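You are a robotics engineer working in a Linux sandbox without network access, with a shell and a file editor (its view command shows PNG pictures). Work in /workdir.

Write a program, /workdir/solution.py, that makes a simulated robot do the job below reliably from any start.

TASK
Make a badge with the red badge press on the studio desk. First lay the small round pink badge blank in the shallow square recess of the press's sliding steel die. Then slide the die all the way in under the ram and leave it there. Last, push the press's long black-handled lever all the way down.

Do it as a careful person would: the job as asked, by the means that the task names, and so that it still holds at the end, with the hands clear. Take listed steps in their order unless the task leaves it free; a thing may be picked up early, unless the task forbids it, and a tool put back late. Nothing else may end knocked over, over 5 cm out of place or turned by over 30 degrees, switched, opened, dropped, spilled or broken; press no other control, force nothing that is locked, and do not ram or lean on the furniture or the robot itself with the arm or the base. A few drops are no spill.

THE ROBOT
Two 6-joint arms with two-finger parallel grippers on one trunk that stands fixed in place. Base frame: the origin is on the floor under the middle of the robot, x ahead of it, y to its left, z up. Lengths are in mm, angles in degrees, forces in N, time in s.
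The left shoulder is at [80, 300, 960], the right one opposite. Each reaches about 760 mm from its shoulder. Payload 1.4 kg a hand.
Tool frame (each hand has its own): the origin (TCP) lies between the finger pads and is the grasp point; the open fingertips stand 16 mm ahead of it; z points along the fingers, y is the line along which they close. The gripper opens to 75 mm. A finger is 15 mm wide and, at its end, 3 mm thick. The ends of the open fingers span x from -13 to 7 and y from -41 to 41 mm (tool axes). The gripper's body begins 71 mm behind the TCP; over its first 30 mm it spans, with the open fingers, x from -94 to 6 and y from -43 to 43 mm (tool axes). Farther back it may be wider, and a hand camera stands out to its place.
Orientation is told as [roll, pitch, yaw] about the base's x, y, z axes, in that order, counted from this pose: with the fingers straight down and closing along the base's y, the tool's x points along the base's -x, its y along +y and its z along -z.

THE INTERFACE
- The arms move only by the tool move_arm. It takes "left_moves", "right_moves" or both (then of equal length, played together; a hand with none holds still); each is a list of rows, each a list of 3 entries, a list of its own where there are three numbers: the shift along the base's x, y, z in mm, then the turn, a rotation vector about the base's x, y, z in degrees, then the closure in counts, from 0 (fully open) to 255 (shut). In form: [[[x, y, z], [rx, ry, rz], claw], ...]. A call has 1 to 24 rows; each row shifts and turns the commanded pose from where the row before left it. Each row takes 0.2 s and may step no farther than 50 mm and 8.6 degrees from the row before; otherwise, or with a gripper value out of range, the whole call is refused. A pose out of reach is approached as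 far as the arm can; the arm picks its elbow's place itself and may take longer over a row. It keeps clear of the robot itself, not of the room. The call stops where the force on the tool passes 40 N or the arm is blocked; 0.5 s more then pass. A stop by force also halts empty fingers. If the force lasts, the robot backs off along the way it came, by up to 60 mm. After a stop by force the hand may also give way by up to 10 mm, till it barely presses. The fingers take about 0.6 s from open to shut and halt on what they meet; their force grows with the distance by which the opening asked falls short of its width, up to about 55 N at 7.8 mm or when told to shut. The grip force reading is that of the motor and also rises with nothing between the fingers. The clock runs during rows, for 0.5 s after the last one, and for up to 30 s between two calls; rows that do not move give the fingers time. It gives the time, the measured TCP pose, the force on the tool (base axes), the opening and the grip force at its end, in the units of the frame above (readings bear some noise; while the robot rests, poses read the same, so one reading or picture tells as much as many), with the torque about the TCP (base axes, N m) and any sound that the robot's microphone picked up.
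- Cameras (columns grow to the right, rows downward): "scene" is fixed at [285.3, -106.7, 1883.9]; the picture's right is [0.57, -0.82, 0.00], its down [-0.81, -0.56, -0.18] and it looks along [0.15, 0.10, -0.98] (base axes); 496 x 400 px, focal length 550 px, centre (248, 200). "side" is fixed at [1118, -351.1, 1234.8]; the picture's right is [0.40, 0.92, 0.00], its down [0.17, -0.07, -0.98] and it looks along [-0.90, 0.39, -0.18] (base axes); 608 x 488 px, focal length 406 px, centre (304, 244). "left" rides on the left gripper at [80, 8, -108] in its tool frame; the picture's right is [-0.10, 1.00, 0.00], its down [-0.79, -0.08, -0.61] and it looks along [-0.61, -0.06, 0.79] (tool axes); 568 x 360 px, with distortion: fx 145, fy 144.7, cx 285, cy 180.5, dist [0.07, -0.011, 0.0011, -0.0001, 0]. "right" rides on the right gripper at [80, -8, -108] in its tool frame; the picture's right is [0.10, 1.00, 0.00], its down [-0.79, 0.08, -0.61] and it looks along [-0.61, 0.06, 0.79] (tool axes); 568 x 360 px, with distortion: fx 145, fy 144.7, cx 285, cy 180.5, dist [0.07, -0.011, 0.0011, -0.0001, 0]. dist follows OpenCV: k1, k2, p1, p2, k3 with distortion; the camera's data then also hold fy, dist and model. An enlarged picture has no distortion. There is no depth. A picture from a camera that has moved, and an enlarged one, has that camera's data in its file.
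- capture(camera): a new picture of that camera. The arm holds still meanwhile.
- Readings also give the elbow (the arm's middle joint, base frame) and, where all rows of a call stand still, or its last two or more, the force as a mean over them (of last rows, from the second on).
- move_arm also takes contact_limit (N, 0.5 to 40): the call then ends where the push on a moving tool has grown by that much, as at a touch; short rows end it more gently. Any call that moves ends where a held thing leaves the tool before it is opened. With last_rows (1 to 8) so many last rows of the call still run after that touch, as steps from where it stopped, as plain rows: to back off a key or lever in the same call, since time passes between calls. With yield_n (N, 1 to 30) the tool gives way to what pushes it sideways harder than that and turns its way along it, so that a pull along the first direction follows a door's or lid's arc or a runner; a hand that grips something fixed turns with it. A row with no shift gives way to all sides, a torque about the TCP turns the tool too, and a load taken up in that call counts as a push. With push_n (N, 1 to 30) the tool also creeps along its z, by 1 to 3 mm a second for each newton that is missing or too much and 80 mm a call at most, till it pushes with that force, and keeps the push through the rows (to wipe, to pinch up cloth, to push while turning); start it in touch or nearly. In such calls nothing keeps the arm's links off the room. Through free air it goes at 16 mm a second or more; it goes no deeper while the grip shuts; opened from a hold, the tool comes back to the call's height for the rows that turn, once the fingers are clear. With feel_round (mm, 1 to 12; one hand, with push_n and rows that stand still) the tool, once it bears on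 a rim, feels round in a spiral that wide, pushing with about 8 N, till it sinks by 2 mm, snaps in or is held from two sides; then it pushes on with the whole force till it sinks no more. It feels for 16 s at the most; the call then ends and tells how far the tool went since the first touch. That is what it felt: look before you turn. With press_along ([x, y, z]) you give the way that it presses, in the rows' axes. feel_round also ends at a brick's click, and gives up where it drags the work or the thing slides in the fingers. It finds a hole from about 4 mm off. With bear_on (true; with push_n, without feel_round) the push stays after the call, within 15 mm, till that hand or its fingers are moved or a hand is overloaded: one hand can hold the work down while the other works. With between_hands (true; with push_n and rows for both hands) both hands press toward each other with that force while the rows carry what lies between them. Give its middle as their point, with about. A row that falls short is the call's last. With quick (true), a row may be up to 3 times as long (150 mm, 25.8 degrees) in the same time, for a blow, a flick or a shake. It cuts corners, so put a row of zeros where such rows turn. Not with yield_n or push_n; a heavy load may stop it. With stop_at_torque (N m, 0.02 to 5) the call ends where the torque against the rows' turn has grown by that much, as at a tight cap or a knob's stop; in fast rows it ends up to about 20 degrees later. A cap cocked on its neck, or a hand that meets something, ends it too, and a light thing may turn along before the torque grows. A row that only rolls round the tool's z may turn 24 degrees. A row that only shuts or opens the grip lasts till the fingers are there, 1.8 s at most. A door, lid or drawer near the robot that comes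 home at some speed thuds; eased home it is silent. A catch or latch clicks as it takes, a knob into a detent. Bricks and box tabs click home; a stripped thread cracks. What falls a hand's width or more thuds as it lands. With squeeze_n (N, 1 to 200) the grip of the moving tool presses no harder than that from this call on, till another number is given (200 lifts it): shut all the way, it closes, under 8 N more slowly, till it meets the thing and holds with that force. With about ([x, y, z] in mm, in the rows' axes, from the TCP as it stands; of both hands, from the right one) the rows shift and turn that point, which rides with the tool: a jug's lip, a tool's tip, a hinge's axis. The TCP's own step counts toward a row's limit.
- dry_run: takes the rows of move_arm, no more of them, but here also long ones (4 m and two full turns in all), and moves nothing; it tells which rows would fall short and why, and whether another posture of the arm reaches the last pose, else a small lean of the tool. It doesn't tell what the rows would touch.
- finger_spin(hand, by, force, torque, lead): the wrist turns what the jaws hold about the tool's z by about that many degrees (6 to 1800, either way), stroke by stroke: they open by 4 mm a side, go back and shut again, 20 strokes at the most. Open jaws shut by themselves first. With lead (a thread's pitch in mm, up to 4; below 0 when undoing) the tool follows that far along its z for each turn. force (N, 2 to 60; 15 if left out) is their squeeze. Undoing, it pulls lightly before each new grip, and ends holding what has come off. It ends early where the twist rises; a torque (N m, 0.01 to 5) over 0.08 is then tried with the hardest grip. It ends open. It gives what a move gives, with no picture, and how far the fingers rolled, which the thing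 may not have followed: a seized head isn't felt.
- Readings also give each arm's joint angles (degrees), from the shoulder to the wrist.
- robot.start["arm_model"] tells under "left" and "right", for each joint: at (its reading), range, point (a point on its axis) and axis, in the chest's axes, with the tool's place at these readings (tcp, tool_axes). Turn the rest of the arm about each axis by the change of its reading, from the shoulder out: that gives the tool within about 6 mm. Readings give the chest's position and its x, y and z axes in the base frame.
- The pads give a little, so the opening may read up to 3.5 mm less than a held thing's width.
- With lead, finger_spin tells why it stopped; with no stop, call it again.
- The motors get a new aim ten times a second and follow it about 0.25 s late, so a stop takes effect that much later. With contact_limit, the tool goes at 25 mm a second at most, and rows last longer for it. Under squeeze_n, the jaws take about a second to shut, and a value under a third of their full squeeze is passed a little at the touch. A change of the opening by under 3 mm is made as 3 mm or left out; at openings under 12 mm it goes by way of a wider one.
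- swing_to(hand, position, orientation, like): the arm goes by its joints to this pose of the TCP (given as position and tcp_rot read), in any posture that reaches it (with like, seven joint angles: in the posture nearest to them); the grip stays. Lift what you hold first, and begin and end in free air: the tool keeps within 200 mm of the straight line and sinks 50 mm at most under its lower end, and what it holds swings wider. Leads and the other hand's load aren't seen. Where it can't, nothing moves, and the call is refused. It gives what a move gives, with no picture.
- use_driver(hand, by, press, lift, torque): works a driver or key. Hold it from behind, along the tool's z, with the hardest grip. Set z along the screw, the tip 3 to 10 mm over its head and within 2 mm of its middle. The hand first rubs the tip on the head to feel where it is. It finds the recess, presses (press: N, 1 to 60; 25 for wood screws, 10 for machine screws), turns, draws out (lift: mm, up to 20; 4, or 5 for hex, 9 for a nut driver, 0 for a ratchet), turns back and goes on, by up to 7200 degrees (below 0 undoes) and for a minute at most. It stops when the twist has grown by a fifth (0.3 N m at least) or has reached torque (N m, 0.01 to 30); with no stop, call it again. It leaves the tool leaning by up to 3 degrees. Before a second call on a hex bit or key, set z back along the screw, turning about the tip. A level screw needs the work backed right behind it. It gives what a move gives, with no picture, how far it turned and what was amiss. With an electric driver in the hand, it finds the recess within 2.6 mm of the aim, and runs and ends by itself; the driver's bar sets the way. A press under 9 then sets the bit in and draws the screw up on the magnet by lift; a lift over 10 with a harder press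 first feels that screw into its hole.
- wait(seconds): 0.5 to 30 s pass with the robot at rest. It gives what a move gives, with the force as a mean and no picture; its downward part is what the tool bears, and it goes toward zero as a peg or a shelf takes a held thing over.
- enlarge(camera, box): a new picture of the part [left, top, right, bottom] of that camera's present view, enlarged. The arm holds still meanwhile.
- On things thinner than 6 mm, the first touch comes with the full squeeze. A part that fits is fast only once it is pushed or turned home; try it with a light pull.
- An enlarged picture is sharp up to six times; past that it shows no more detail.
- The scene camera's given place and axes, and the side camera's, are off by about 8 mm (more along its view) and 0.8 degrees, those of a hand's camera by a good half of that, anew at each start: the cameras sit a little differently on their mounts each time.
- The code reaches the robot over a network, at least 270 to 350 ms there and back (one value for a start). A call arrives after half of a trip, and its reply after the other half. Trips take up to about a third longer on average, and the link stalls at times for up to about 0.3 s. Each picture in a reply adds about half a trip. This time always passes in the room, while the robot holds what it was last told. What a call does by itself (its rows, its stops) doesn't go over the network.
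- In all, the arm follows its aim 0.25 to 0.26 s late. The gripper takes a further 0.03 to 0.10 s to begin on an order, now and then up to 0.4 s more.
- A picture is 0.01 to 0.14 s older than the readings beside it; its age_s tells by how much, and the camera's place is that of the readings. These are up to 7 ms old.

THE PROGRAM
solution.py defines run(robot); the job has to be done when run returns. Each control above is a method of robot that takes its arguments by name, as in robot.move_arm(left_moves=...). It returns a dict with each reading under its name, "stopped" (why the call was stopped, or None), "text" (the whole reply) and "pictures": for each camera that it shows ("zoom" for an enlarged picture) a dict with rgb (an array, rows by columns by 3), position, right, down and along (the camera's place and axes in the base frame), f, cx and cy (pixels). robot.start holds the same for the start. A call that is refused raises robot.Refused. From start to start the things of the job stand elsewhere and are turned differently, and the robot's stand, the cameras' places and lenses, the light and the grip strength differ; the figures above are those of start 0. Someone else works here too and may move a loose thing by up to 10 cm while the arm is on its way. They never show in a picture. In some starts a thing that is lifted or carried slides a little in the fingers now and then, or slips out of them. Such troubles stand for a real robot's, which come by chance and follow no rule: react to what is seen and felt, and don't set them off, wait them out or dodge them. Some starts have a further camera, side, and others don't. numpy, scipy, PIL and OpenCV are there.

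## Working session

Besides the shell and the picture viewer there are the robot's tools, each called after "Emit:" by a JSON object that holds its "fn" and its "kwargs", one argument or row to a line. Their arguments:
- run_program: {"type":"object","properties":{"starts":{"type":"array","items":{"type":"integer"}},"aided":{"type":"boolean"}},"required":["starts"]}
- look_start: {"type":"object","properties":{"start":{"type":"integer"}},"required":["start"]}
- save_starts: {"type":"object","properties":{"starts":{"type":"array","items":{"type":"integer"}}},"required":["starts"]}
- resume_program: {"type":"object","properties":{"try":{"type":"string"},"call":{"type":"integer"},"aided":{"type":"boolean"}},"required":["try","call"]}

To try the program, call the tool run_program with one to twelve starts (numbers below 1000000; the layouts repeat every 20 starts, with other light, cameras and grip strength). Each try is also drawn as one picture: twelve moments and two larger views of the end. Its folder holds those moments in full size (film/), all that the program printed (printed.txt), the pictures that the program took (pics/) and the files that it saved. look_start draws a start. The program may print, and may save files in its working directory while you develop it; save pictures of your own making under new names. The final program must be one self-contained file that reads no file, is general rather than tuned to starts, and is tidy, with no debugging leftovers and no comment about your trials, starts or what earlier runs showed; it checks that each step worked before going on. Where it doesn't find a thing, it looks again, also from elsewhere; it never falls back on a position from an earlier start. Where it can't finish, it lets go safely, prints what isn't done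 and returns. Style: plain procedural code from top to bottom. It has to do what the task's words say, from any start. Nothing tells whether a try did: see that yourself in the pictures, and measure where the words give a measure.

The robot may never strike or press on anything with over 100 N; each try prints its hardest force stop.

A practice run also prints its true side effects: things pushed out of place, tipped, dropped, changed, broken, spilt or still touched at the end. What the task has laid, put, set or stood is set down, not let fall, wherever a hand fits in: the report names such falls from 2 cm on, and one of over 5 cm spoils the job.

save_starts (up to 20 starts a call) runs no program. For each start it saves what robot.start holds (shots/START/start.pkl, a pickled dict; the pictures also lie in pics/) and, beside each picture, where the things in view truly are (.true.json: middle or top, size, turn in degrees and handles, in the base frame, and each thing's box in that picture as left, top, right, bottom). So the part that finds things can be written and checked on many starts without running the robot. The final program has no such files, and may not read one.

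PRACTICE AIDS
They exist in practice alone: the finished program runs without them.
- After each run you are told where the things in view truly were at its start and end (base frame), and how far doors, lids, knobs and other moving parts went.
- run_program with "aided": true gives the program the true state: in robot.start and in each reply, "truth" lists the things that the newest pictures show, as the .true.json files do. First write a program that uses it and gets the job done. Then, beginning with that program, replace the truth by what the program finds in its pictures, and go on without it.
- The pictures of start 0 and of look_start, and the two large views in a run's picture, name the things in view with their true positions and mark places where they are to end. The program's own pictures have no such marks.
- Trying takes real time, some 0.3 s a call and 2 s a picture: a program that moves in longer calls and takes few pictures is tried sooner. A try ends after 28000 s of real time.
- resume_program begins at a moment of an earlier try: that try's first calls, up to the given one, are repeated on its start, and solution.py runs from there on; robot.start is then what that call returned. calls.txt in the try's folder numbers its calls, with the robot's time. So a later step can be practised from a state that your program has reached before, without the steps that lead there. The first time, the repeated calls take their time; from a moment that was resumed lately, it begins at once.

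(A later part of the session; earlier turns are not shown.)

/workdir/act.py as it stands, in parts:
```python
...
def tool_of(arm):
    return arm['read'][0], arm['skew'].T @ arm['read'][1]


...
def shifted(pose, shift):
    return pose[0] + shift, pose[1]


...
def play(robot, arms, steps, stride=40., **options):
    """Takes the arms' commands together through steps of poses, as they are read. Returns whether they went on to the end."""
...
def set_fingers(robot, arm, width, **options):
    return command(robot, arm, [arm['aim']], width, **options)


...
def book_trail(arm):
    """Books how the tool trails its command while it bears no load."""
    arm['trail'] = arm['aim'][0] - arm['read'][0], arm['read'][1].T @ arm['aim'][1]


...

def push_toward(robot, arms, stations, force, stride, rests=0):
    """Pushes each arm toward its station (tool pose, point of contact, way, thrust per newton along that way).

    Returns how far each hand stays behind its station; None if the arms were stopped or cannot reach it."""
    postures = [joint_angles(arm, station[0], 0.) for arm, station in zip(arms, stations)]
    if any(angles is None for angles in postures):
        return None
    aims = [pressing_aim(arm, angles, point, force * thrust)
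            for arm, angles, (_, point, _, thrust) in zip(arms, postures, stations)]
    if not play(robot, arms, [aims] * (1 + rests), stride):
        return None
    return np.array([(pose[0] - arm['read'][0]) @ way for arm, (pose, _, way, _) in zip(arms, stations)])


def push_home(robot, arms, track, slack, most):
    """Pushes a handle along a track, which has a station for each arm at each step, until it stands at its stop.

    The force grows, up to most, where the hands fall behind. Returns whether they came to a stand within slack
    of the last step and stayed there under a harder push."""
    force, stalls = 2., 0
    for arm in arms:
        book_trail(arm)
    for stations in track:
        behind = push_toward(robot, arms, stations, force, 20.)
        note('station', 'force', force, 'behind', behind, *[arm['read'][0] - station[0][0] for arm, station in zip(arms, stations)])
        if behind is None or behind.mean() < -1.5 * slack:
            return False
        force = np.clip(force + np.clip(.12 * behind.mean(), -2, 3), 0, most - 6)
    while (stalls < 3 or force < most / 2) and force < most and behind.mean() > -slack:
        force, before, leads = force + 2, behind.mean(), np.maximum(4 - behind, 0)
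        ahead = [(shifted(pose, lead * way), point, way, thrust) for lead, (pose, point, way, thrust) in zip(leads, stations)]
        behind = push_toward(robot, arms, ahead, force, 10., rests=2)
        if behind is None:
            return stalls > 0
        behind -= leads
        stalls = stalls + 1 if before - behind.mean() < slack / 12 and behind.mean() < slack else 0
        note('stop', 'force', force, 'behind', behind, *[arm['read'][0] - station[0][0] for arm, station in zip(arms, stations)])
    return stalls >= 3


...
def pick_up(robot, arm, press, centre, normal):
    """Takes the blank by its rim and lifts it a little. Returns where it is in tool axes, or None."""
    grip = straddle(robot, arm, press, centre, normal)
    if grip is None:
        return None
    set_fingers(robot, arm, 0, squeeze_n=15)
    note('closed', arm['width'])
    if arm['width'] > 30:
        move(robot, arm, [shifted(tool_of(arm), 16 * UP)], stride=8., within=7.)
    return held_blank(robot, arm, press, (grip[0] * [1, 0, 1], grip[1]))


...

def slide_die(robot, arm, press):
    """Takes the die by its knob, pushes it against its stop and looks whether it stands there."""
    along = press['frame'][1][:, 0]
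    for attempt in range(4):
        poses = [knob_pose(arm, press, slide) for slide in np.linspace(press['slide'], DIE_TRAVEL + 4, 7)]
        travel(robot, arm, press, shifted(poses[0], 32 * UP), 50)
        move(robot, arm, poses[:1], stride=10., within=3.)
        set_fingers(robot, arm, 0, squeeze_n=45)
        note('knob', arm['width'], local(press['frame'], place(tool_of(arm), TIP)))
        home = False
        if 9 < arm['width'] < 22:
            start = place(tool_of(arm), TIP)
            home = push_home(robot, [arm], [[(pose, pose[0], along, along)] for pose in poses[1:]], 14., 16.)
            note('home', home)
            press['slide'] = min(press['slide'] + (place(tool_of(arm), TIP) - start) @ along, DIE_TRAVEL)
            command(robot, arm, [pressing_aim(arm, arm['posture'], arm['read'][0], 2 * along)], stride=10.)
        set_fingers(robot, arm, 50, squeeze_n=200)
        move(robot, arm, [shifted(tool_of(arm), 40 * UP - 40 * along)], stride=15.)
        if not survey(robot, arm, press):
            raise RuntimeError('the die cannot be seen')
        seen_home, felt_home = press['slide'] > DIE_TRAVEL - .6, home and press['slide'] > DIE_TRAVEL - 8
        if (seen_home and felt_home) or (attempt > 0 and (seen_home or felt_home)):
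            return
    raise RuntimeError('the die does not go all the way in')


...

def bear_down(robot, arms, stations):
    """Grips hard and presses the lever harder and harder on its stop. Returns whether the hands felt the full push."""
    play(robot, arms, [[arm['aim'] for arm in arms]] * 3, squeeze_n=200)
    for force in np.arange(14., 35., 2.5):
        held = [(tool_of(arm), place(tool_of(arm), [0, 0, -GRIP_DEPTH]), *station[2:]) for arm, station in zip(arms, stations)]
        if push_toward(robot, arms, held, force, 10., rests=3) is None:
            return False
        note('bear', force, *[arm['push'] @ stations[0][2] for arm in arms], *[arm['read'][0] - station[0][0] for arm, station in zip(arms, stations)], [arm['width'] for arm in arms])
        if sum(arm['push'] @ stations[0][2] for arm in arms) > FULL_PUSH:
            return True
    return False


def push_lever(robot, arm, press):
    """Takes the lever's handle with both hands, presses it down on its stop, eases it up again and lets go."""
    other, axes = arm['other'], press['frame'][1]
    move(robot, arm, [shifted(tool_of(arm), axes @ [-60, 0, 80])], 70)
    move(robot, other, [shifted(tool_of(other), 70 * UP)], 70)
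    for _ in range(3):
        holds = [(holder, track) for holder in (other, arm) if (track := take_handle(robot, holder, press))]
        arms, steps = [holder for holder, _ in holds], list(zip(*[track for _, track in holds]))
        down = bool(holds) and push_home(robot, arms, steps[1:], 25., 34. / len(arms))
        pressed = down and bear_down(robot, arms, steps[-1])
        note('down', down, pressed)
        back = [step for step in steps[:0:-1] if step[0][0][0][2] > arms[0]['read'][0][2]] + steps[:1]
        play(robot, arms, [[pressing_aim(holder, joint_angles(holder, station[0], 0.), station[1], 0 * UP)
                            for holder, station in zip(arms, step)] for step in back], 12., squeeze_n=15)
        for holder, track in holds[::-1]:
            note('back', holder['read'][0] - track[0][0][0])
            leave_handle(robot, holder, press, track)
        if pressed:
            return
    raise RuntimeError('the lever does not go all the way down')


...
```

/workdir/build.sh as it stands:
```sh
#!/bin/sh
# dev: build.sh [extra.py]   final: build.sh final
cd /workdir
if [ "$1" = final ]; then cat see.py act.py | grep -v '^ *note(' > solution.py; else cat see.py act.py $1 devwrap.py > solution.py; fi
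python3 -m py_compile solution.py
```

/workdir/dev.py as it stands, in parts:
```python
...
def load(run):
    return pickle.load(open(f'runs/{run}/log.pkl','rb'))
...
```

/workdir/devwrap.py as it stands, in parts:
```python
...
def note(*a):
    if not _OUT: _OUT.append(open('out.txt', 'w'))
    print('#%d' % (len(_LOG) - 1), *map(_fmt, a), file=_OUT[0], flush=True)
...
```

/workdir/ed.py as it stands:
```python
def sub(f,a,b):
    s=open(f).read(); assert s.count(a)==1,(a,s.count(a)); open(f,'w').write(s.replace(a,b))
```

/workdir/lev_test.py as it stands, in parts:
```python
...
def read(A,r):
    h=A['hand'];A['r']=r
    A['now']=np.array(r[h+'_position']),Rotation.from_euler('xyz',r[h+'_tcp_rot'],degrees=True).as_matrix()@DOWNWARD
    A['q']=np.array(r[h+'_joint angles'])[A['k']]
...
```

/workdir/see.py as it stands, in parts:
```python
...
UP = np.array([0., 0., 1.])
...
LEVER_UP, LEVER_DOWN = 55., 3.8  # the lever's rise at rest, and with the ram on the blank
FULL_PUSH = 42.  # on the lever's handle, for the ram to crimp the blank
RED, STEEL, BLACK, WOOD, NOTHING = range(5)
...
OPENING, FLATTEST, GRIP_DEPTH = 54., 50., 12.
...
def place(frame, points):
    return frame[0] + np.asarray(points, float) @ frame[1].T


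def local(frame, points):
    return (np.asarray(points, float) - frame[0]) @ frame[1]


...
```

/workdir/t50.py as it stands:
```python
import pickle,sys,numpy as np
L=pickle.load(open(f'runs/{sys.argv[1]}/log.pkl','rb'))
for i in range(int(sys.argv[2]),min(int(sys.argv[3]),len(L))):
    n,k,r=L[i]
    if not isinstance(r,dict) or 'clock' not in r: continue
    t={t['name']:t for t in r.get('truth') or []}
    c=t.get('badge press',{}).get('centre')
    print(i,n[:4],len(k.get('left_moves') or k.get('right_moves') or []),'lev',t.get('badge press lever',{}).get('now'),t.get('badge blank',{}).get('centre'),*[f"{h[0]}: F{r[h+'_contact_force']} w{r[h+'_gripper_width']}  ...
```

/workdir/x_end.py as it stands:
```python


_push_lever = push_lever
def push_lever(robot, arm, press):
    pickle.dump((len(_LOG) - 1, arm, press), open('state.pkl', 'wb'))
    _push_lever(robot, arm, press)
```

View /workdir/runs/058_start300/film.png

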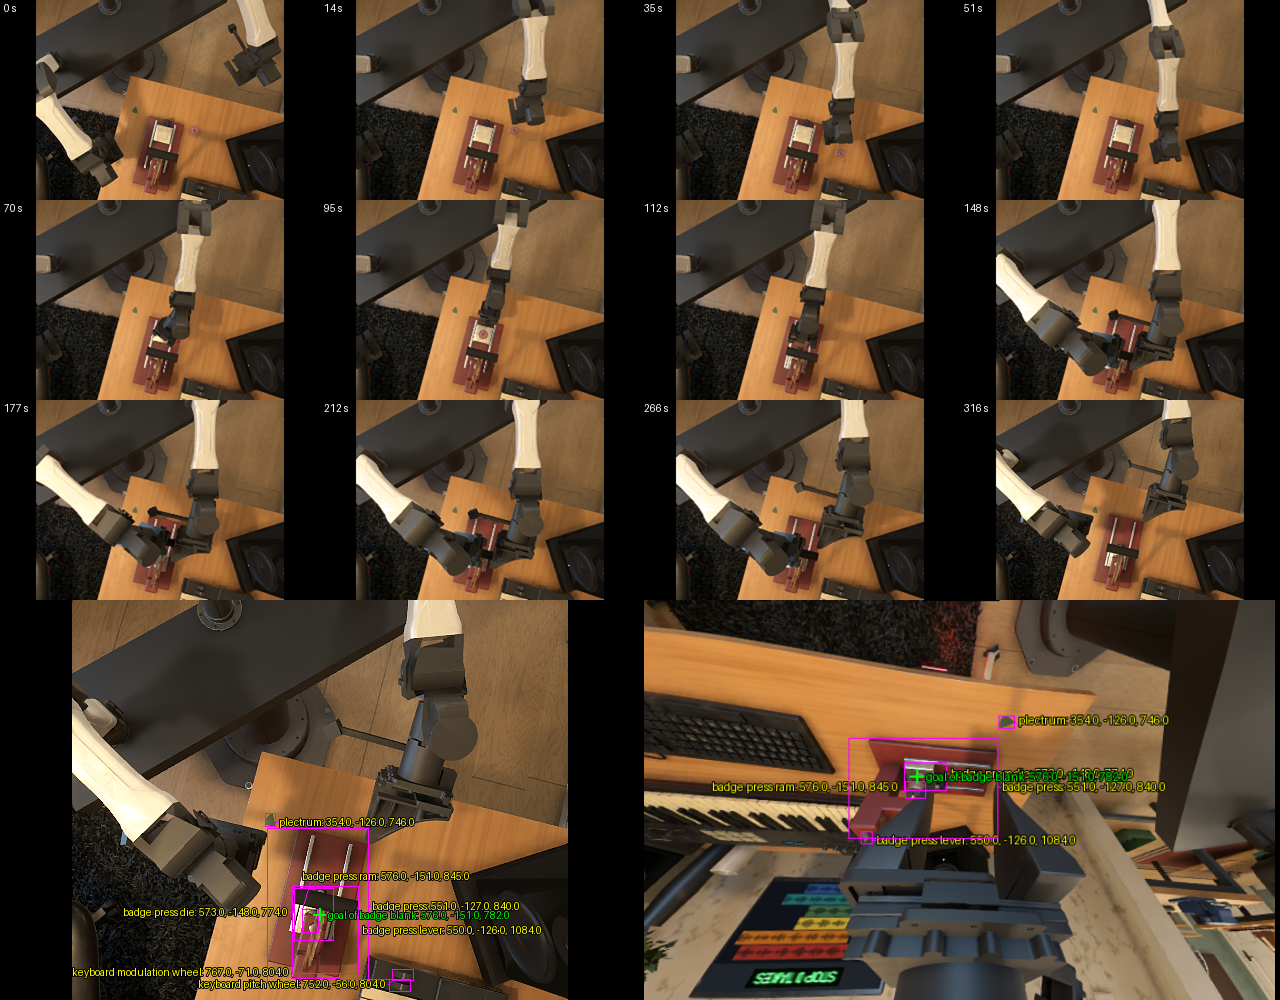

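```bash
cd /workdir && cp act.py act_v7.py && cp see.py see_v7.py && cat > e1.py <<'E'
from ed import sub
sub('act.py', '''def push_home(robot, arms, track, slack, most):
    """Pushes a handle along a track, which has a station for each arm at each step, until it stands at its stop.

    The force grows, up to most, where the hands fall behind. Returns whether they came to a stand within slack
    of the last step and stayed there under a harder push."""
    force, stalls = 2., 0
    for arm in arms:
        book_trail(arm)
    for stations in track:
        behind = push_toward(robot, arms, stations, force, 20.)
        note('station', 'force', force, 'behind', behind, *[arm['read'][0] - station[0][0] for arm, station in zip(arms, stations)])
        if behind is None or behind.mean() < -1.5 * slack:
            return False
        force = np.clip(force + np.clip(.12 * behind.mean(), -2, 3), 0, most - 6)
    while (stalls < 3 or force < most / 2) and force < most and behind.mean() > -slack:
        force, before, leads = force + 2, behind.mean(), np.maximum(4 - behind, 0)
        ahead = [(shifted(pose, lead * way), point, way, thrust) for lead, (pose, point, way, thrust) in zip(leads, stations)]
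        behind = push_toward(robot, arms, ahead, force, 10., rests=2)
        if behind is None:
            return stalls > 0
        behind -= leads
        stalls = stalls + 1 if before - behind.mean() < slack / 12 and behind.mean() < slack else 0
        note('stop', 'force', force, 'behind', behind, *[arm['read'][0] - station[0][0] for arm, station in zip(arms, stations)])
    return stalls >= 3
''', '''def push_along(robot, arms, track, most):
    """Pushes a handle along a track, which has a station for each arm at each step, harder where the hands fall behind.

    Returns the force of each hand at the end, which is at most most; None if the arms were stopped or shot ahead."""
    force = 2.
    for arm in arms:
        book_trail(arm)
    for stations in track:
        behind = push_toward(robot, arms, stations, force, 20.)
        note('station', 'force', force, 'behind', behind, *[arm['read'][0] - station[0][0] for arm, station in zip(arms, stations)])
        if behind is None or behind < -25:
            return None
        force = np.clip(force + np.clip(.12 * behind, -2, 3), 0, most)
    return force


def moved_on(arm, station, lead=0.):
    """The station, moved along its way until it lies that far ahead of the hand."""
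    pose, point, way, thrust = station
    shift = (lead - behind_station(arm, station)) * way
    return shifted(pose, shift), point + shift, way, thrust
''')
sub('act.py', '''def push_toward(robot, arms, stations, force, stride, rests=0):
    """Pushes each arm toward its station (tool pose, point of contact, way, thrust per newton along that way).

    Returns how far each hand stays behind its station; None if the arms were stopped or cannot reach it."""
''', '''def behind_station(arm, station):
    return (station[0][0] - arm['read'][0]) @ station[2]


def push_toward(robot, arms, stations, force, stride, rests=0):
    """Pushes each arm toward its station (tool pose, point of contact, way, thrust per newton along that way).

    Returns how far the hands stay behind their stations; None if the arms were stopped or cannot reach them."""
''')
sub('act.py', '''    return np.array([(pose[0] - arm['read'][0]) @ way for arm, (pose, _, way, _) in zip(arms, stations)])
''', '''    return np.mean([behind_station(arm, station) for arm, station in zip(arms, stations)])
''')
sub('act.py', '''def slide_die(robot, arm, press):
''', '''def push_die(robot, arm, stations):
    """Pushes the knob along its stations. Returns whether it stood near the last one and stayed under a harder push."""
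    force, stalls, last = push_along(robot, [arm], [[station] for station in stations], 10.), 0, stations[-1]
    while force is not None and force < 16 and (stalls < 3 or force < 8) and behind_station(arm, last) > -14:
        force, before = force + 2, behind_station(arm, last)
        if push_toward(robot, [arm], [moved_on(arm, last, max(before, 4))], force, 10., rests=2) is None:
            return stalls > 0
        stalls = stalls + 1 if before - 1.2 < behind_station(arm, last) < 14 else 0
        note('stop', 'force', force, 'behind', behind_station(arm, last))
    return stalls >= 3


def slide_die(robot, arm, press):
''')
sub('act.py', '''push_home(robot, [arm], [[(pose, pose[0], along, along)] for pose in poses[1:]], 14., 16.)''',
 '''push_die(robot, arm, [(pose, pose[0], along, along) for pose in poses[1:]])''')
sub('act.py', '''        set_fingers(robot, arm, 0, squeeze_n=15)
    note('grip', arm['hand'], local(press['frame'], arm['read'][0]), arm['width'], 'elbow', arm['posture'][2])
    if 12 < arm['width'] < 27:''', '''        set_fingers(robot, arm, 0, squeeze_n=24)
    note('grip', arm['hand'], local(press['frame'], arm['read'][0]), arm['width'], 'elbow', arm['posture'][2])
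    if 12 < arm['width'] < 33:''')
sub('act.py', '''def bear_down(robot, arms, stations):
    """Grips hard and presses the lever harder and harder on its stop. Returns whether the hands felt the full push."""
    play(robot, arms, [[arm['aim'] for arm in arms]] * 3, squeeze_n=200)
    for force in np.arange(14., 35., 2.5):
        held = [(tool_of(arm), place(tool_of(arm), [0, 0, -GRIP_DEPTH]), *station[2:]) for arm, station in zip(arms, stations)]
        if push_toward(robot, arms, held, force, 10., rests=3) is None:
            return False
        note('bear', force, *[arm['push'] @ stations[0][2] for arm in arms], *[arm['read'][0] - station[0][0] for arm, station in zip(arms, stations)], [arm['width'] for arm in arms])
        if sum(arm['push'] @ stations[0][2] for arm in arms) > FULL_PUSH:
            return True
    return False
''', '''def bear_down(robot, arms, stations, force):
    """Grips hard and presses the lever harder and harder on its stop. Returns whether it took the full push there."""
    play(robot, arms, [[arm['aim'] for arm in arms]] * 3, squeeze_n=200)
    held = [(tool_of(arm), place(tool_of(arm), [0, 0, -GRIP_DEPTH]), *station[2:]) for arm, station in zip(arms, stations)]
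    for force in np.arange(force + 3, 38., 3.):
        if push_toward(robot, arms, [moved_on(arm, station) for arm, station in zip(arms, held)], force, 10., rests=3) is None:
            return False
        behind = [behind_station(arm, station) for arm, station in zip(arms, stations)]
        note('bear', force, *[arm['push'] @ stations[0][2] for arm in arms], *[arm['read'][0] - station[0][0] for arm, station in zip(arms, stations)], [arm['width'] for arm in arms])
        if min(behind) < -60 or min(arm['width'] for arm in arms) < 12:
            return False
        if sum(arm['push'] @ stations[0][2] for arm in arms) > FULL_PUSH:
            return min(behind) < 10
    return False
''')
sub('act.py', '''        down = bool(holds) and push_home(robot, arms, steps[1:], 25., 34. / len(arms))
        pressed = down and bear_down(robot, arms, steps[-1])
        note('down', down, pressed)
''', '''        force = push_along(robot, arms, steps[1:], 20. / len(arms)) if holds else None
        pressed = force is not None and bear_down(robot, arms, steps[-1], force)
        note('down', force, pressed)
''')
E
python3 e1.py
cat > mk_res.py <<'E'
"""mk_res.py RUN extra.py : solution.py that goes on from the state saved before the lever step"""
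import pickle,sys,subprocess,numpy as np
run,extra=sys.argv[1:3]
call,arm,press=pickle.load(open(f'runs/{run}/state.pkl','rb'))[:3]
shape=arm['lens']['rgb'].shape
for a in (arm,arm['other']):
    a['lens']=dict(a['lens']); a['lens']['rgb']=None
def plain(x):
    if isinstance(x,np.ndarray): return ('nd',x.tolist())
    if isinstance(x,dict): return {k:plain(v) for k,v in x.items()}
    if isinstance(x,tuple): return ('tu',[plain(v) for v in x])
    if isinstance(x,list): return [plain(v) for v in x]
    if isinstance(x,np.generic): return x.item()
    return x
press['clutter']=press['clutter'][:5]
open('_res.py','w').write(open(extra).read()+f'''

def _back(x):
    if isinstance(x, tuple): return np.array(x[1]) if x[0] == 'nd' else tuple(map(_back, x[1]))
    if isinstance(x, dict): return {{k: _back(v) for k, v in x.items()}}
    return x
def run(robot):
    arm, press = _back({plain(arm)!r}), _back({plain(press)!r})
    arm['lens']['rgb'] = arm['other']['lens']['rgb'] = np.zeros({shape}, np.uint8)
    push_lever(robot, arm, press)
''')
subprocess.run(['./build.sh','_res.py']); print('resume',run,'at call',call)
E
echo > x_none.py; python3 mk_res.py 058_start311 x_none.py; cat devwrap.py
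```

```text
resume 058_start311 at call 75


# ---- development wrapper (not part of the final program)
import pickle, traceback
_LOG, _OUT = [], []
def _fmt(x):
    if isinstance(x, np.ndarray): return '[' + ' '.join('%.2f' % v for v in x.ravel()) + ']'
    if isinstance(x, (float, np.floating)): return '%.2f' % x
    return str(x)
def note(*a):
    if not _OUT: _OUT.append(open('out.txt', 'w'))
    print('#%d' % (len(_LOG) - 1), *map(_fmt, a), file=_OUT[0], flush=True)
class _Spy:
    def __init__(s, robot): s._r = robot; s.start = robot.start; s.Refused = robot.Refused; _LOG.append(('start', {}, robot.start)); s.last = None
    def __getattr__(s, name):
        def call(**k):
            r = getattr(s._r, name)(**k); _LOG.append((name, k, r))
            extra = [x[:140] for x in r['text'].split('\n') if x.startswith(('stopped', 'heard')) or 'out of reach' in x]
            if extra: note('  !!', extra)
            t = {t['name']: t for t in r.get('truth') or []}
            if name == 'move_arm' and 'badge blank' in t:
                b = t['badge blank']; now = (b['centre'], b.get('tilt'), t.get('badge press die', {}).get('now'), t.get('badge press lever', {}).get('now'), t.get('badge press', {}).get('centre'))
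                if now != s.last: note('  truth', r['clock'], *now)
                s.last = now
            return r
        return call
_run = run
def run(robot):
    try: _run(_Spy(robot))
    except Exception: note(traceback.format_exc()); print(traceback.format_exc()[-300:])
    finally: pickle.dump(_LOG, open('log.pkl', 'wb'))
```

Emit:
{"fn": "resume_program", "kwargs": {
  "try": "058_start311",
  "call": 75,
  "aided": true
}}

```text
start 311: the program ran to its end; ended at 271 s after 77 calls; force stops 0; side effects: none; picture: runs/059_start311/film.png
truly, at the start (base frame, mm): badge blank middle [628.0, 181.0, 747.0], turned 128.0 degrees; badge press die cup top [573.0, -78.0, 782.0], turned -135.0 degrees; badge press die middle [570.0, -75.0, 774.0], slid to 0.0 (shut 0.0, open 115.0); badge press lever middle [628.0, -133.0, 1084.0], turned to -0.0 degrees (shut 0.0, open 55.0); plectrum middle [425.0, -126.0, 746.0], turned -135.0 degrees; badge press ram middle [654.0, -159.0, 845.0], slid to 0.0 (shut 0.0, open 29.0); badge press middle [629.0, -134.0, 840.0], turned -135.0 degrees
truly, at the end (base frame, mm): badge blank middle [-22486.0, -58761.0, -99998.0], turned 74.0 degrees; badge press die cup top [654.0, -159.0, 782.0], turned -135.0 degrees; badge press die middle [651.0, -156.0, 774.0], slid to 115.0 (shut 0.0, open 115.0); badge press lever middle [628.0, -133.0, 1084.0], turned to -0.0 degrees (shut 0.0, open 55.0); badge press ram middle [654.0, -159.0, 845.0], slid to 0.0 (shut 0.0, open 29.0); plectrum middle [425.0, -126.0, 746.0], turned -135.0 degrees; badge press middle [629.0, -134.0, 840.0], turned -135.0 degrees; keyboard pitch wheel middle [822.0, -56.0, 804.0], turned to -0.0 degrees (shut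 -40.0, open 40.0); keyboard modulation wheel middle [837.0, -71.0, 804.0], turned to -0.0 degrees (shut -40.0, open 40.0); c two key middle [855.0, -93.0, 798.0], slid to -0.0 (shut 0.0, open 9.0); d two key middle [867.0, -116.0, 798.0], slid to -0.0 (shut 0.0, open 9.0); c sharp two key middle [886.0, -81.0, 804.0], slid to -0.0 (shut 0.0, open 9.0); near monitor speaker middle [870.0, 279.0, 960.0], turned -14.0 degrees; d sharp two key middle [902.0, -98.0, 804.0], slid to -0.0 (shut 0.0, open 9.0); e two key middle [890.0, -129.0, 798.0], slid to -0.0 (shut 0.0, open 9.0)
truly, parts that move: badge press die slides from 0 (shut) to 115 (open) mm: 0 at the start, 0 to 115 on the way, 115 at the end; badge press lever turns from 0 (shut) to 55 (open) degrees: -0 at the start, -0 to 51.3 on the way, -0 at the end; badge press ram slides from 0 (shut) to 29 (open) mm: 0 at the start, 0 to 27 on the way, 0 at the end; keyboard pitch wheel turns from -40 (shut) to 40 (open) degrees: -0 at the start, -0 to -0 on the way, -0 at the end; keyboard modulation wheel turns from -40 (shut) to 40 (open) degrees: -0 at the start, -0 to -0 on the way, -0 at the end; c two key slides from 0 (shut) to 9 (open) mm: -0 at the start, -0 to -0 on the way, -0 at the end; d two key slides from 0 (shut) to 9 (open) mm: -0 at the start, -0 to -0 on the way, -0 at the end; c sharp two key slides from 0 (shut) to 9 (open) mm: -0 at the start, -0 to -0 on the way, -0 at the end
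```

```bash
cd /workdir && cat runs/059_start311/out.txt | cut -c1-200 | grep -v ' press span'
```

```text
#1   truth 115.70 [654.0, -160.0, 784.0] 0 115.00 -0.00 [629.0, -134.0, 840.0]
#3 handle was [587.22 -143.71 1124.41]
#4 handle now [586.58 -134.48 1127.87] skew [-2.04 -0.82 3.89]
#8 grip right [-29.41 -22.64 372.46] 24.10 elbow 47.10
#10 handle was [638.14 -92.81 1124.41]
#11 handle now [638.14 -92.81 1124.41] skew [1.59 -0.12 -0.60]
#14 grip left [-16.89 37.74 379.21] 22.10 elbow 46.10
#15   truth 146.10 [654.0, -160.0, 784.0] 0 115.00 3.60 [629.0, -134.0, 840.0]
#15 station force 2.00 behind 6.98 [5.81 -0.99 5.00] [6.77 -0.11 5.17]
#16   truth 147.40 [654.0, -160.0, 784.0] 0 115.00 8.60 [629.0, -134.0, 840.0]
#16 station force 2.84 behind 9.05 [6.11 -2.85 7.24] [6.74 -1.19 6.37]
#17   truth 148.80 [654.0, -160.0, 784.0] 0 115.00 14.50 [629.0, -134.0, 840.0]
#17 station force 3.92 behind 7.43 [4.99 -1.30 6.35] [6.71 -1.86 4.29]
#18   truth 150.10 [654.0, -160.0, 784.0] 0 115.00 22.00 [629.0, -134.0, 840.0]
#18 station force 4.81 behind -1.57 [1.15 1.92 -1.32] [2.73 0.22 -3.17]
#19   truth 151.40 [654.0, -160.0, 784.0] 0 115.00 26.90 [629.0, -134.0, 840.0]
#19 station force 4.63 behind 0.85 [1.83 1.06 1.18] [3.73 -1.39 -1.35]
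#20   truth 152.70 [654.0, -160.0, 784.0] 0 115.00 31.80 [629.0, -134.0, 840.0]
#20 station force 4.73 behind 2.88 [2.17 0.95 3.64] [4.46 -3.72 0.00]
#21   truth 154.00 [654.0, -160.0, 784.0] 0 115.00 37.30 [629.0, -134.0, 840.0]
#21 station force 5.08 behind 1.57 [1.45 1.87 2.90] [3.82 -3.98 -1.06]
#22   truth 155.80 [654.0, -160.0, 784.0] 0 115.00 42.10 [629.0, -134.0, 840.0]
#22 station force 5.26 behind 3.34 [0.66 2.85 4.72] [3.95 -4.31 1.33]
#23   truth 157.10 [654.0, -160.0, 784.0] 0 115.00 46.80 [629.0, -134.0, 840.0]
#23 station force 5.66 behind 5.63 [-0.81 4.33 6.99] [3.52 -4.37 4.16]
#24   truth 158.70 [654.0, -160.0, 784.0] 0 115.00 47.10 [629.0, -134.0, 840.0]
#25   truth 160.80 [654.0, -160.0, 784.0] 0 115.00 49.70 [629.0, -134.0, 840.0]
#25 bear 9.34 5.09 6.79 [-2.81 5.43 -5.11] [1.72 -3.67 -9.04] [22.9, 20.2]
#26   truth 163.10 [654.0, -160.0, 784.0] 0 115.00 51.20 [629.0, -134.0, 840.0]
#26 bear 12.34 9.60 14.84 [-3.31 6.23 -12.11] [1.62 -4.07 -16.84] [22.9, 19.9]
#27 bear 15.34 15.78 15.59 [-3.41 7.13 -13.31] [1.72 -4.57 -18.14] [22.7, 19.9]
#28   truth 167.10 [654.0, -160.0, 784.0] 0 115.00 51.30 [629.0, -134.0, 840.0]
#28 bear 18.34 16.83 18.79 [-3.41 7.33 -14.51] [1.82 -4.57 -18.74] [22.7, 19.9]
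#29 bear 21.34 19.98 16.97 [-3.61 7.83 -15.31] [1.82 -4.67 -18.84] [22.7, 19.9]
#30 bear 24.34 23.92 16.30 [-3.91 8.13 -16.21] [1.92 -4.57 -18.94] [22.7, 19.9]
#31 bear 27.34 23.31 18.44 [-3.91 8.13 -16.41] [1.92 -4.57 -18.94] [22.7, 19.9]
#32 bear 30.34 22.38 18.01 [-3.91 8.33 -16.51] [1.92 -4.57 -18.94] [22.7, 19.9]
#33 bear 33.34 21.89 18.12 [-3.91 8.33 -16.51] [1.92 -4.57 -18.94] [22.7, 19.9]
#34 bear 36.34 21.98 17.66 [-3.91 8.33 -16.51] [2.02 -4.57 -18.94] [22.7, 19.9]
#34 down 6.34 False
#35   truth 183.80 [654.0, -160.0, 784.0] 0 115.00 19.60 [629.0, -134.0, 840.0]
#36   truth 187.20 [654.0, -160.0, 784.0] 0 115.00 2.90 [629.0, -134.0, 840.0]
#36 back [4.98 1.08 -7.18]
#37   truth 189.50 [654.0, -160.0, 784.0] 0 115.00 0.10 [629.0, -134.0, 840.0]
#38   truth 192.20 [654.0, -160.0, 784.0] 0 115.00 -0.00 [629.0, -134.0, 840.0]
#38 back [-1.93 8.93 -38.21]
#40   truth 197.90 [-22486.0, -58761.0, -99998.0] 0 115.00 -0.00 [629.0, -134.0, 840.0]
#41 handle was [587.22 -143.71 1124.41]
#42 handle now [586.87 -134.16 1128.43] skew [-2.05 -0.76 3.89]
#47 grip right [-28.40 -24.48 368.49] 23.90 elbow 46.30
#49 handle was [638.14 -92.81 1124.41]
#50 handle now [638.14 -92.81 1124.41] skew [1.59 -0.12 -0.60]
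#53 grip left [-19.01 36.33 379.31] 22.30 elbow 48.30
#54   truth 223.90 [-22486.0, -58761.0, -99998.0] 0 115.00 2.90 [629.0, -134.0, 840.0]
#54 station force 2.00 behind 7.29 [6.37 -3.78 2.38] [5.07 -1.11 6.57]
#55   truth 225.30 [-22486.0, -58761.0, -99998.0] 0 115.00 8.10 [629.0, -134.0, 840.0]
#55 station force 2.88 behind 9.01 [6.32 -4.57 4.78] [5.04 -1.49 8.37]
#56   truth 226.60 [-22486.0, -58761.0, -99998.0] 0 115.00 14.40 [629.0, -134.0, 840.0]
#56 station force 3.96 behind 5.59 [4.20 -2.52 2.59] [4.21 -0.66 5.19]
#57   truth 227.90 [-22486.0, -58761.0, -99998.0] 0 115.00 20.30 [629.0, -134.0, 840.0]
#57 station force 4.63 behind 3.71 [2.66 -1.30 1.42] [3.53 -1.98 3.13]
#58   truth 229.20 [-22486.0, -58761.0, -99998.0] 0 115.00 26.20 [629.0, -134.0, 840.0]
#58 station force 5.07 behind 2.86 [1.84 -0.86 2.01] [3.13 -2.49 1.45]
#59   truth 230.50 [-22486.0, -58761.0, -99998.0] 0 115.00 32.30 [629.0, -134.0, 840.0]
#59 station force 5.42 behind 0.39 [0.48 0.43 1.17] [1.56 -3.42 -1.70]
#60   truth 231.90 [-22486.0, -58761.0, -99998.0] 0 115.00 38.80 [629.0, -134.0, 840.0]
#60 station force 5.46 behind -4.56 [-1.14 1.95 -3.37] [1.12 -2.88 -6.26]
#61   truth 233.20 [-22486.0, -58761.0, -99998.0] 0 115.00 42.40 [629.0, -134.0, 840.0]
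#61 station force 4.92 behind 1.89 [-0.83 1.73 2.36] [2.15 -4.21 1.03]
#62   truth 234.60 [-22486.0, -58761.0, -99998.0] 0 115.00 46.10 [629.0, -134.0, 840.0]
#62 station force 5.14 behind 8.61 [-1.50 2.31 9.13] [2.22 -5.07 7.96]
#63   truth 236.10 [-22486.0, -58761.0, -99998.0] 0 115.00 46.50 [629.0, -134.0, 840.0]
#64   truth 238.20 [-22486.0, -58761.0, -99998.0] 0 115.00 48.60 [629.0, -134.0, 840.0]
#64 bear 9.18 6.57 8.98 [-3.00 3.61 -1.07] [0.32 -4.17 -3.54] [22.9, 20.4]
#65   truth 240.60 [-22486.0, -58761.0, -99998.0] 0 115.00 50.20 [629.0, -134.0, 840.0]
#65 bear 12.18 11.00 13.01 [-3.80 4.71 -8.97] [0.02 -3.97 -11.44] [22.9, 20.4]
#66   truth 242.60 [-22486.0, -58761.0, -99998.0] 0 115.00 50.30 [629.0, -134.0, 840.0]
#66 bear 15.18 13.29 16.77 [-3.90 5.41 -10.17] [0.12 -4.57 -13.04] [22.9, 20.4]
#67 bear 18.18 16.07 18.64 [-3.90 5.61 -11.27] [0.02 -4.87 -13.74] [22.9, 20.4]
#68 bear 21.18 20.26 18.06 [-4.20 6.31 -11.87] [0.12 -4.77 -13.94] [22.9, 20.4]
#69 bear 24.18 20.93 18.18 [-4.70 6.71 -12.77] [0.12 -4.77 -14.04] [22.9, 20.4]
#70 bear 27.18 22.54 17.64 [-4.70 6.81 -12.87] [0.32 -4.97 -14.04] [22.9, 20.4]
#71 bear 30.18 22.49 20.16 [-4.70 6.81 -13.07] [0.32 -4.97 -14.04] [22.9, 20.4]
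#71 down 6.18 True
#72   truth 257.50 [-22486.0, -58761.0, -99998.0] 0 115.00 17.50 [629.0, -134.0, 840.0]
#73   truth 260.70 [-22486.0, -58761.0, -99998.0] 0 115.00 2.40 [629.0, -134.0, 840.0]
#73 back [3.98 0.28 -6.08]
#74   truth 262.20 [-22486.0, -58761.0, -99998.0] 0 115.00 -0.00 [629.0, -134.0, 840.0]
#75 back [-0.62 7.31 -41.97]
```

```bash
cd /workdir && python3 t50.py 059_start311 7 9;  python3 t50.py 059_start311 23 42; python3 - <<'E'
import pickle,numpy as np
L=pickle.load(open('runs/059_start311/log.pkl','rb'))
for i in (8,23,24,34,35,36,37,38,39,40):
    n,k,r=L[i]; print(i,r['right_position'],r['right_tcp_rot'],r['right_joint angles'],r['right_ft_torque'], np.sum([x[0] for x in k.get('right_moves',[[np.zeros(3)]])],0).round(1))
E
```

```text
7 move 1 lev -0.0 [654.0, -160.0, 784.0] l: F[1.8, -1.1, 0.4] w69.5 g0.1 z953.6 r: F[-6.6, -2.9, -4.4] w69.9 g0.0 z1123.6 
8 move 1 lev -0.0 [654.0, -160.0, 784.0] l: F[1.8, -1.1, 0.7] w69.5 g0.0 z953.8 r: F[-5.2, -0.8, -0.2] w24.1 g20.2 z1121.1 
23 move 2 lev 46.8 [654.0, -160.0, 784.0] l: F[-6.7, 4.9, 3.6] w20.6 g24.2 z945.2 r: F[3.9, -2.5, 8.9] w23.3 g21.1 z952.8 
24 move 3 lev 47.1 [654.0, -160.0, 784.0] l: F[-6.9, 4.4, 3.6] w20.2 g50.0 z943.8 r: F[-2.3, -1.8, 6.9] w22.9 g49.7 z951.2 
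25 move 6 lev 49.7 [654.0, -160.0, 784.0] l: F[-3.0, 3.3, 7.1] w20.2 g49.3 z932.0 r: F[-4.8, -4.8, 5.1] w22.9 g48.9 z940.7 
26 move 7 lev 51.2 [654.0, -160.0, 784.0] l: F[3.0, 1.5, 14.8] w19.9 g48.9 z924.2 r: F[-2.2, -4.7, 9.5] w22.9 g48.7 z933.7 
27 move 6 lev 51.2 [654.0, -160.0, 784.0] l: F[-2.4, 5.7, 16.0] w19.9 g48.0 z922.9 r: F[-0.6, -7.3, 15.5] w22.7 g48.8 z932.5 
28 move 5 lev 51.3 [654.0, -160.0, 784.0] l: F[-2.7, 5.2, 19.2] w19.9 g48.3 z922.3 r: F[-4.6, -8.1, 16.7] w22.7 g48.6 z931.3 
29 move 5 lev 51.3 [654.0, -160.0, 784.0] l: F[-7.0, 7.8, 17.7] w19.9 g48.9 z922.2 r: F[-2.8, -9.8, 19.7] w22.7 g48.5 z930.5 
30 move 5 lev 51.3 [654.0, -160.0, 784.0] l: F[-6.3, 7.9, 17.0] w19.9 g48.9 z922.1 r: F[-1.5, -11.5, 23.5] w22.7 g49.1 z929.6 
31 move 4 lev 51.3 [654.0, -160.0, 784.0] l: F[-3.1, 5.9, 18.9] w19.9 g48.5 z922.1 r: F[-5.0, -12.6, 23.0] w22.7 g48.7 z929.4 
32 move 4 lev 51.3 [654.0, -160.0, 784.0] l: F[-2.7, 6.8, 18.5] w19.9 g48.5 z922.1 r: F[-5.2, -12.2, 22.1] w22.7 g49.2 z929.3 
33 move 4 lev 51.3 [654.0, -160.0, 784.0] l: F[-2.7, 6.6, 18.6] w19.9 g48.2 z922.1 r: F[-5.5, -12.7, 21.6] w22.7 g49.0 z929.3 
34 move 4 lev 51.3 [654.0, -160.0, 784.0] l: F[-3.1, 5.4, 18.1] w19.9 g47.9 z922.1 r: F[-5.1, -12.1, 21.7] w22.7 g49.1 z929.3 
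35 move 24 lev 19.6 [654.0, -160.0, 784.0] l: F[20.4, -11.6, 2.4] w19.3 g16.8 z1053.6 r: F[4.5, 4.2, -3.2] w21.2 g12.5 z1034.5 
36 move 10 lev 2.9 [654.0, -160.0, 784.0] l: F[-5.9, 2.4, -1.4] w20.6 g15.2 z1117.8 r: F[6.4, 3.8, -3.2] w21.4 g13.2 z1083.7 
37 move 1 lev 0.1 [654.0, -160.0, 784.0] l: F[5.2, -2.7, 0.9] w70.3 g0.1 z1118.4 r: F[6.8, 1.1, -2.2] w21.2 g12.8 z1089.3 
38 move 9 lev -0.0 [654.0, -160.0, 784.0] l: F[4.5, -2.5, -1.6] w70.3 g0.1 z1046.4 r: F[6.7, 2.9, -2.4] w21.2 g12.6 z1089.7 
39 move 1 lev -0.0 [654.0, -160.0, 784.0] l: F[4.0, -2.3, -0.2] w70.3 g0.0 z1046.2 r: F[3.9, -0.1, 0.6] w50.4 g0.1 z1099.0 
40 move 17 lev -0.0 [-22486.0, -58761.0, -99998.0] l: F[3.8, -1.4, -0.8] w70.3 g0.0 z1046.3 r: F[2.9, -0.2, 3.5] w50.4 g0.1 z1004.4 
41 move 1 lev -0.0 [-22486.0, -58761.0, -99998.0] l: F[3.9, -1.2, -1.6] w70.3 g0.1 z1046.3 r: F[5.1, 0.7, 3.0] w70.3 g0.1 z972.7 
8 [596.8, -125.8, 1121.1] [-15.9, -58.4, 62.6] [12.0, 32.7, 0.0, 47.1, 44.7, 62.6, -27.1] [0.06, -0.17, -0.15] [0. 0. 0.]
23 [519.6, -52.6, 952.8] [27.3, -37.9, 31.7] [18.7, 39.0, 0.0, 66.0, 43.5, 55.3, -12.4] [-0.03, -0.2, 0.04] [ -3.5   1.3 -24.5]
24 [519.6, -52.7, 951.2] [27.5, -37.8, 31.5] [18.7, 39.0, 0.0, 66.3, 43.2, 55.2, -12.3] [-0.15, -0.2, -0.07] [0. 0. 0.]
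34 [516.5, -48.6, 929.3] [28.4, -37.1, 31.1] [19.1, 39.9, 0.0, 69.9, 39.3, 54.9, -11.7] [0.2, -0.34, -0.3] [-0.  0.  0.]
35 [553.1, -82.0, 1034.5] [7.7, -44.8, 42.5] [17.9, 36.9, 0.0, 51.2, 52.5, 65.7, -18.9] [-0.02, 0.34, -0.07] [ 87.2 -41.1 229.2]
36 [592.5, -118.7, 1083.7] [-7.7, -53.9, 55.0] [13.2, 35.3, 0.0, 47.8, 47.3, 64.2, -25.9] [-0.13, 0.31, -0.22] [ 43.4 -41.5  61.6]
37 [598.9, -124.6, 1089.3] [-9.8, -55.1, 56.1] [12.5, 35.1, 0.0, 47.8, 45.8, 64.3, -26.0] [0.07, 0.52, 0.0] [0. 0. 0.]
38 [599.1, -125.0, 1089.7] [-10.1, -55.1, 56.2] [12.5, 35.1, 0.0, 47.8, 45.8, 64.4, -26.0] [0.02, 0.38, -0.08] [0. 0. 0.]
39 [589.1, -123.7, 1099.0] [-9.4, -55.4, 57.0] [12.5, 33.5, 0.0, 48.2, 47.2, 63.1, -26.5] [0.07, 0.09, -0.04] [0. 0. 0.]
40 [459.1, -228.7, 1004.4] [-2.1, -13.8, 52.2] [11.1, 27.5, 0.0, 63.9, 76.8, 82.6, -40.1] [0.03, 0.02, 0.04] [-138.7 -100.9 -123.8]
```

```bash
cd /workdir && cat > e2.py <<'E'
from ed import sub
sub('act.py', '''    for force in np.arange(force + 3, 38., 3.):
        if push_toward(robot, arms, [moved_on(arm, station) for arm, station in zip(arms, held)], force, 10., rests=3) is None:
            return False
        behind = [behind_station(arm, station) for arm, station in zip(arms, stations)]
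''', '''    for force in np.arange(force + 3, 32., 3.):
        if push_toward(robot, arms, [moved_on(arm, station) for arm, station in zip(arms, held)], force, 10., rests=3) is None:
            return False
        behind = min(behind_station(arm, station) for arm, station in zip(arms, stations))
        felt = max(felt, sum(arm['push'] @ stations[0][2] for arm in arms))
''')
sub('act.py', '''        if min(behind) < -60 or min(arm['width'] for arm in arms) < 12:
            return False
        if sum(arm['push'] @ stations[0][2] for arm in arms) > FULL_PUSH:
            return min(behind) < 10
    return False
''', '''        if behind < -60 or min(arm['width'] for arm in arms) < 12:
            return False
        if felt > 1.4 * FULL_PUSH:
            break
    return felt > FULL_PUSH and behind < 10
''')
sub('act.py', '''    held = [(tool_of(arm), place(tool_of(arm), [0, 0, -GRIP_DEPTH]), *station[2:]) for arm, station in zip(arms, stations)]
    for force''', '''    held = [(tool_of(arm), place(tool_of(arm), [0, 0, -GRIP_DEPTH]), *station[2:]) for arm, station in zip(arms, stations)]
    felt = 0.
    for force''')
sub('act.py', '''station[1], 0 * UP)
                            for holder, station in zip(arms, step)] for step in back], 12., squeeze_n=15)''', '''station[1], -2 * station[3])
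                            for holder, station in zip(arms, step)] for step in back], 12., squeeze_n=24)''')
sub('see.py', 'FULL_PUSH = 42.', 'FULL_PUSH = 32.')
E
python3 e2.py && ./build.sh x_end.py
```

```text
(no output)
```

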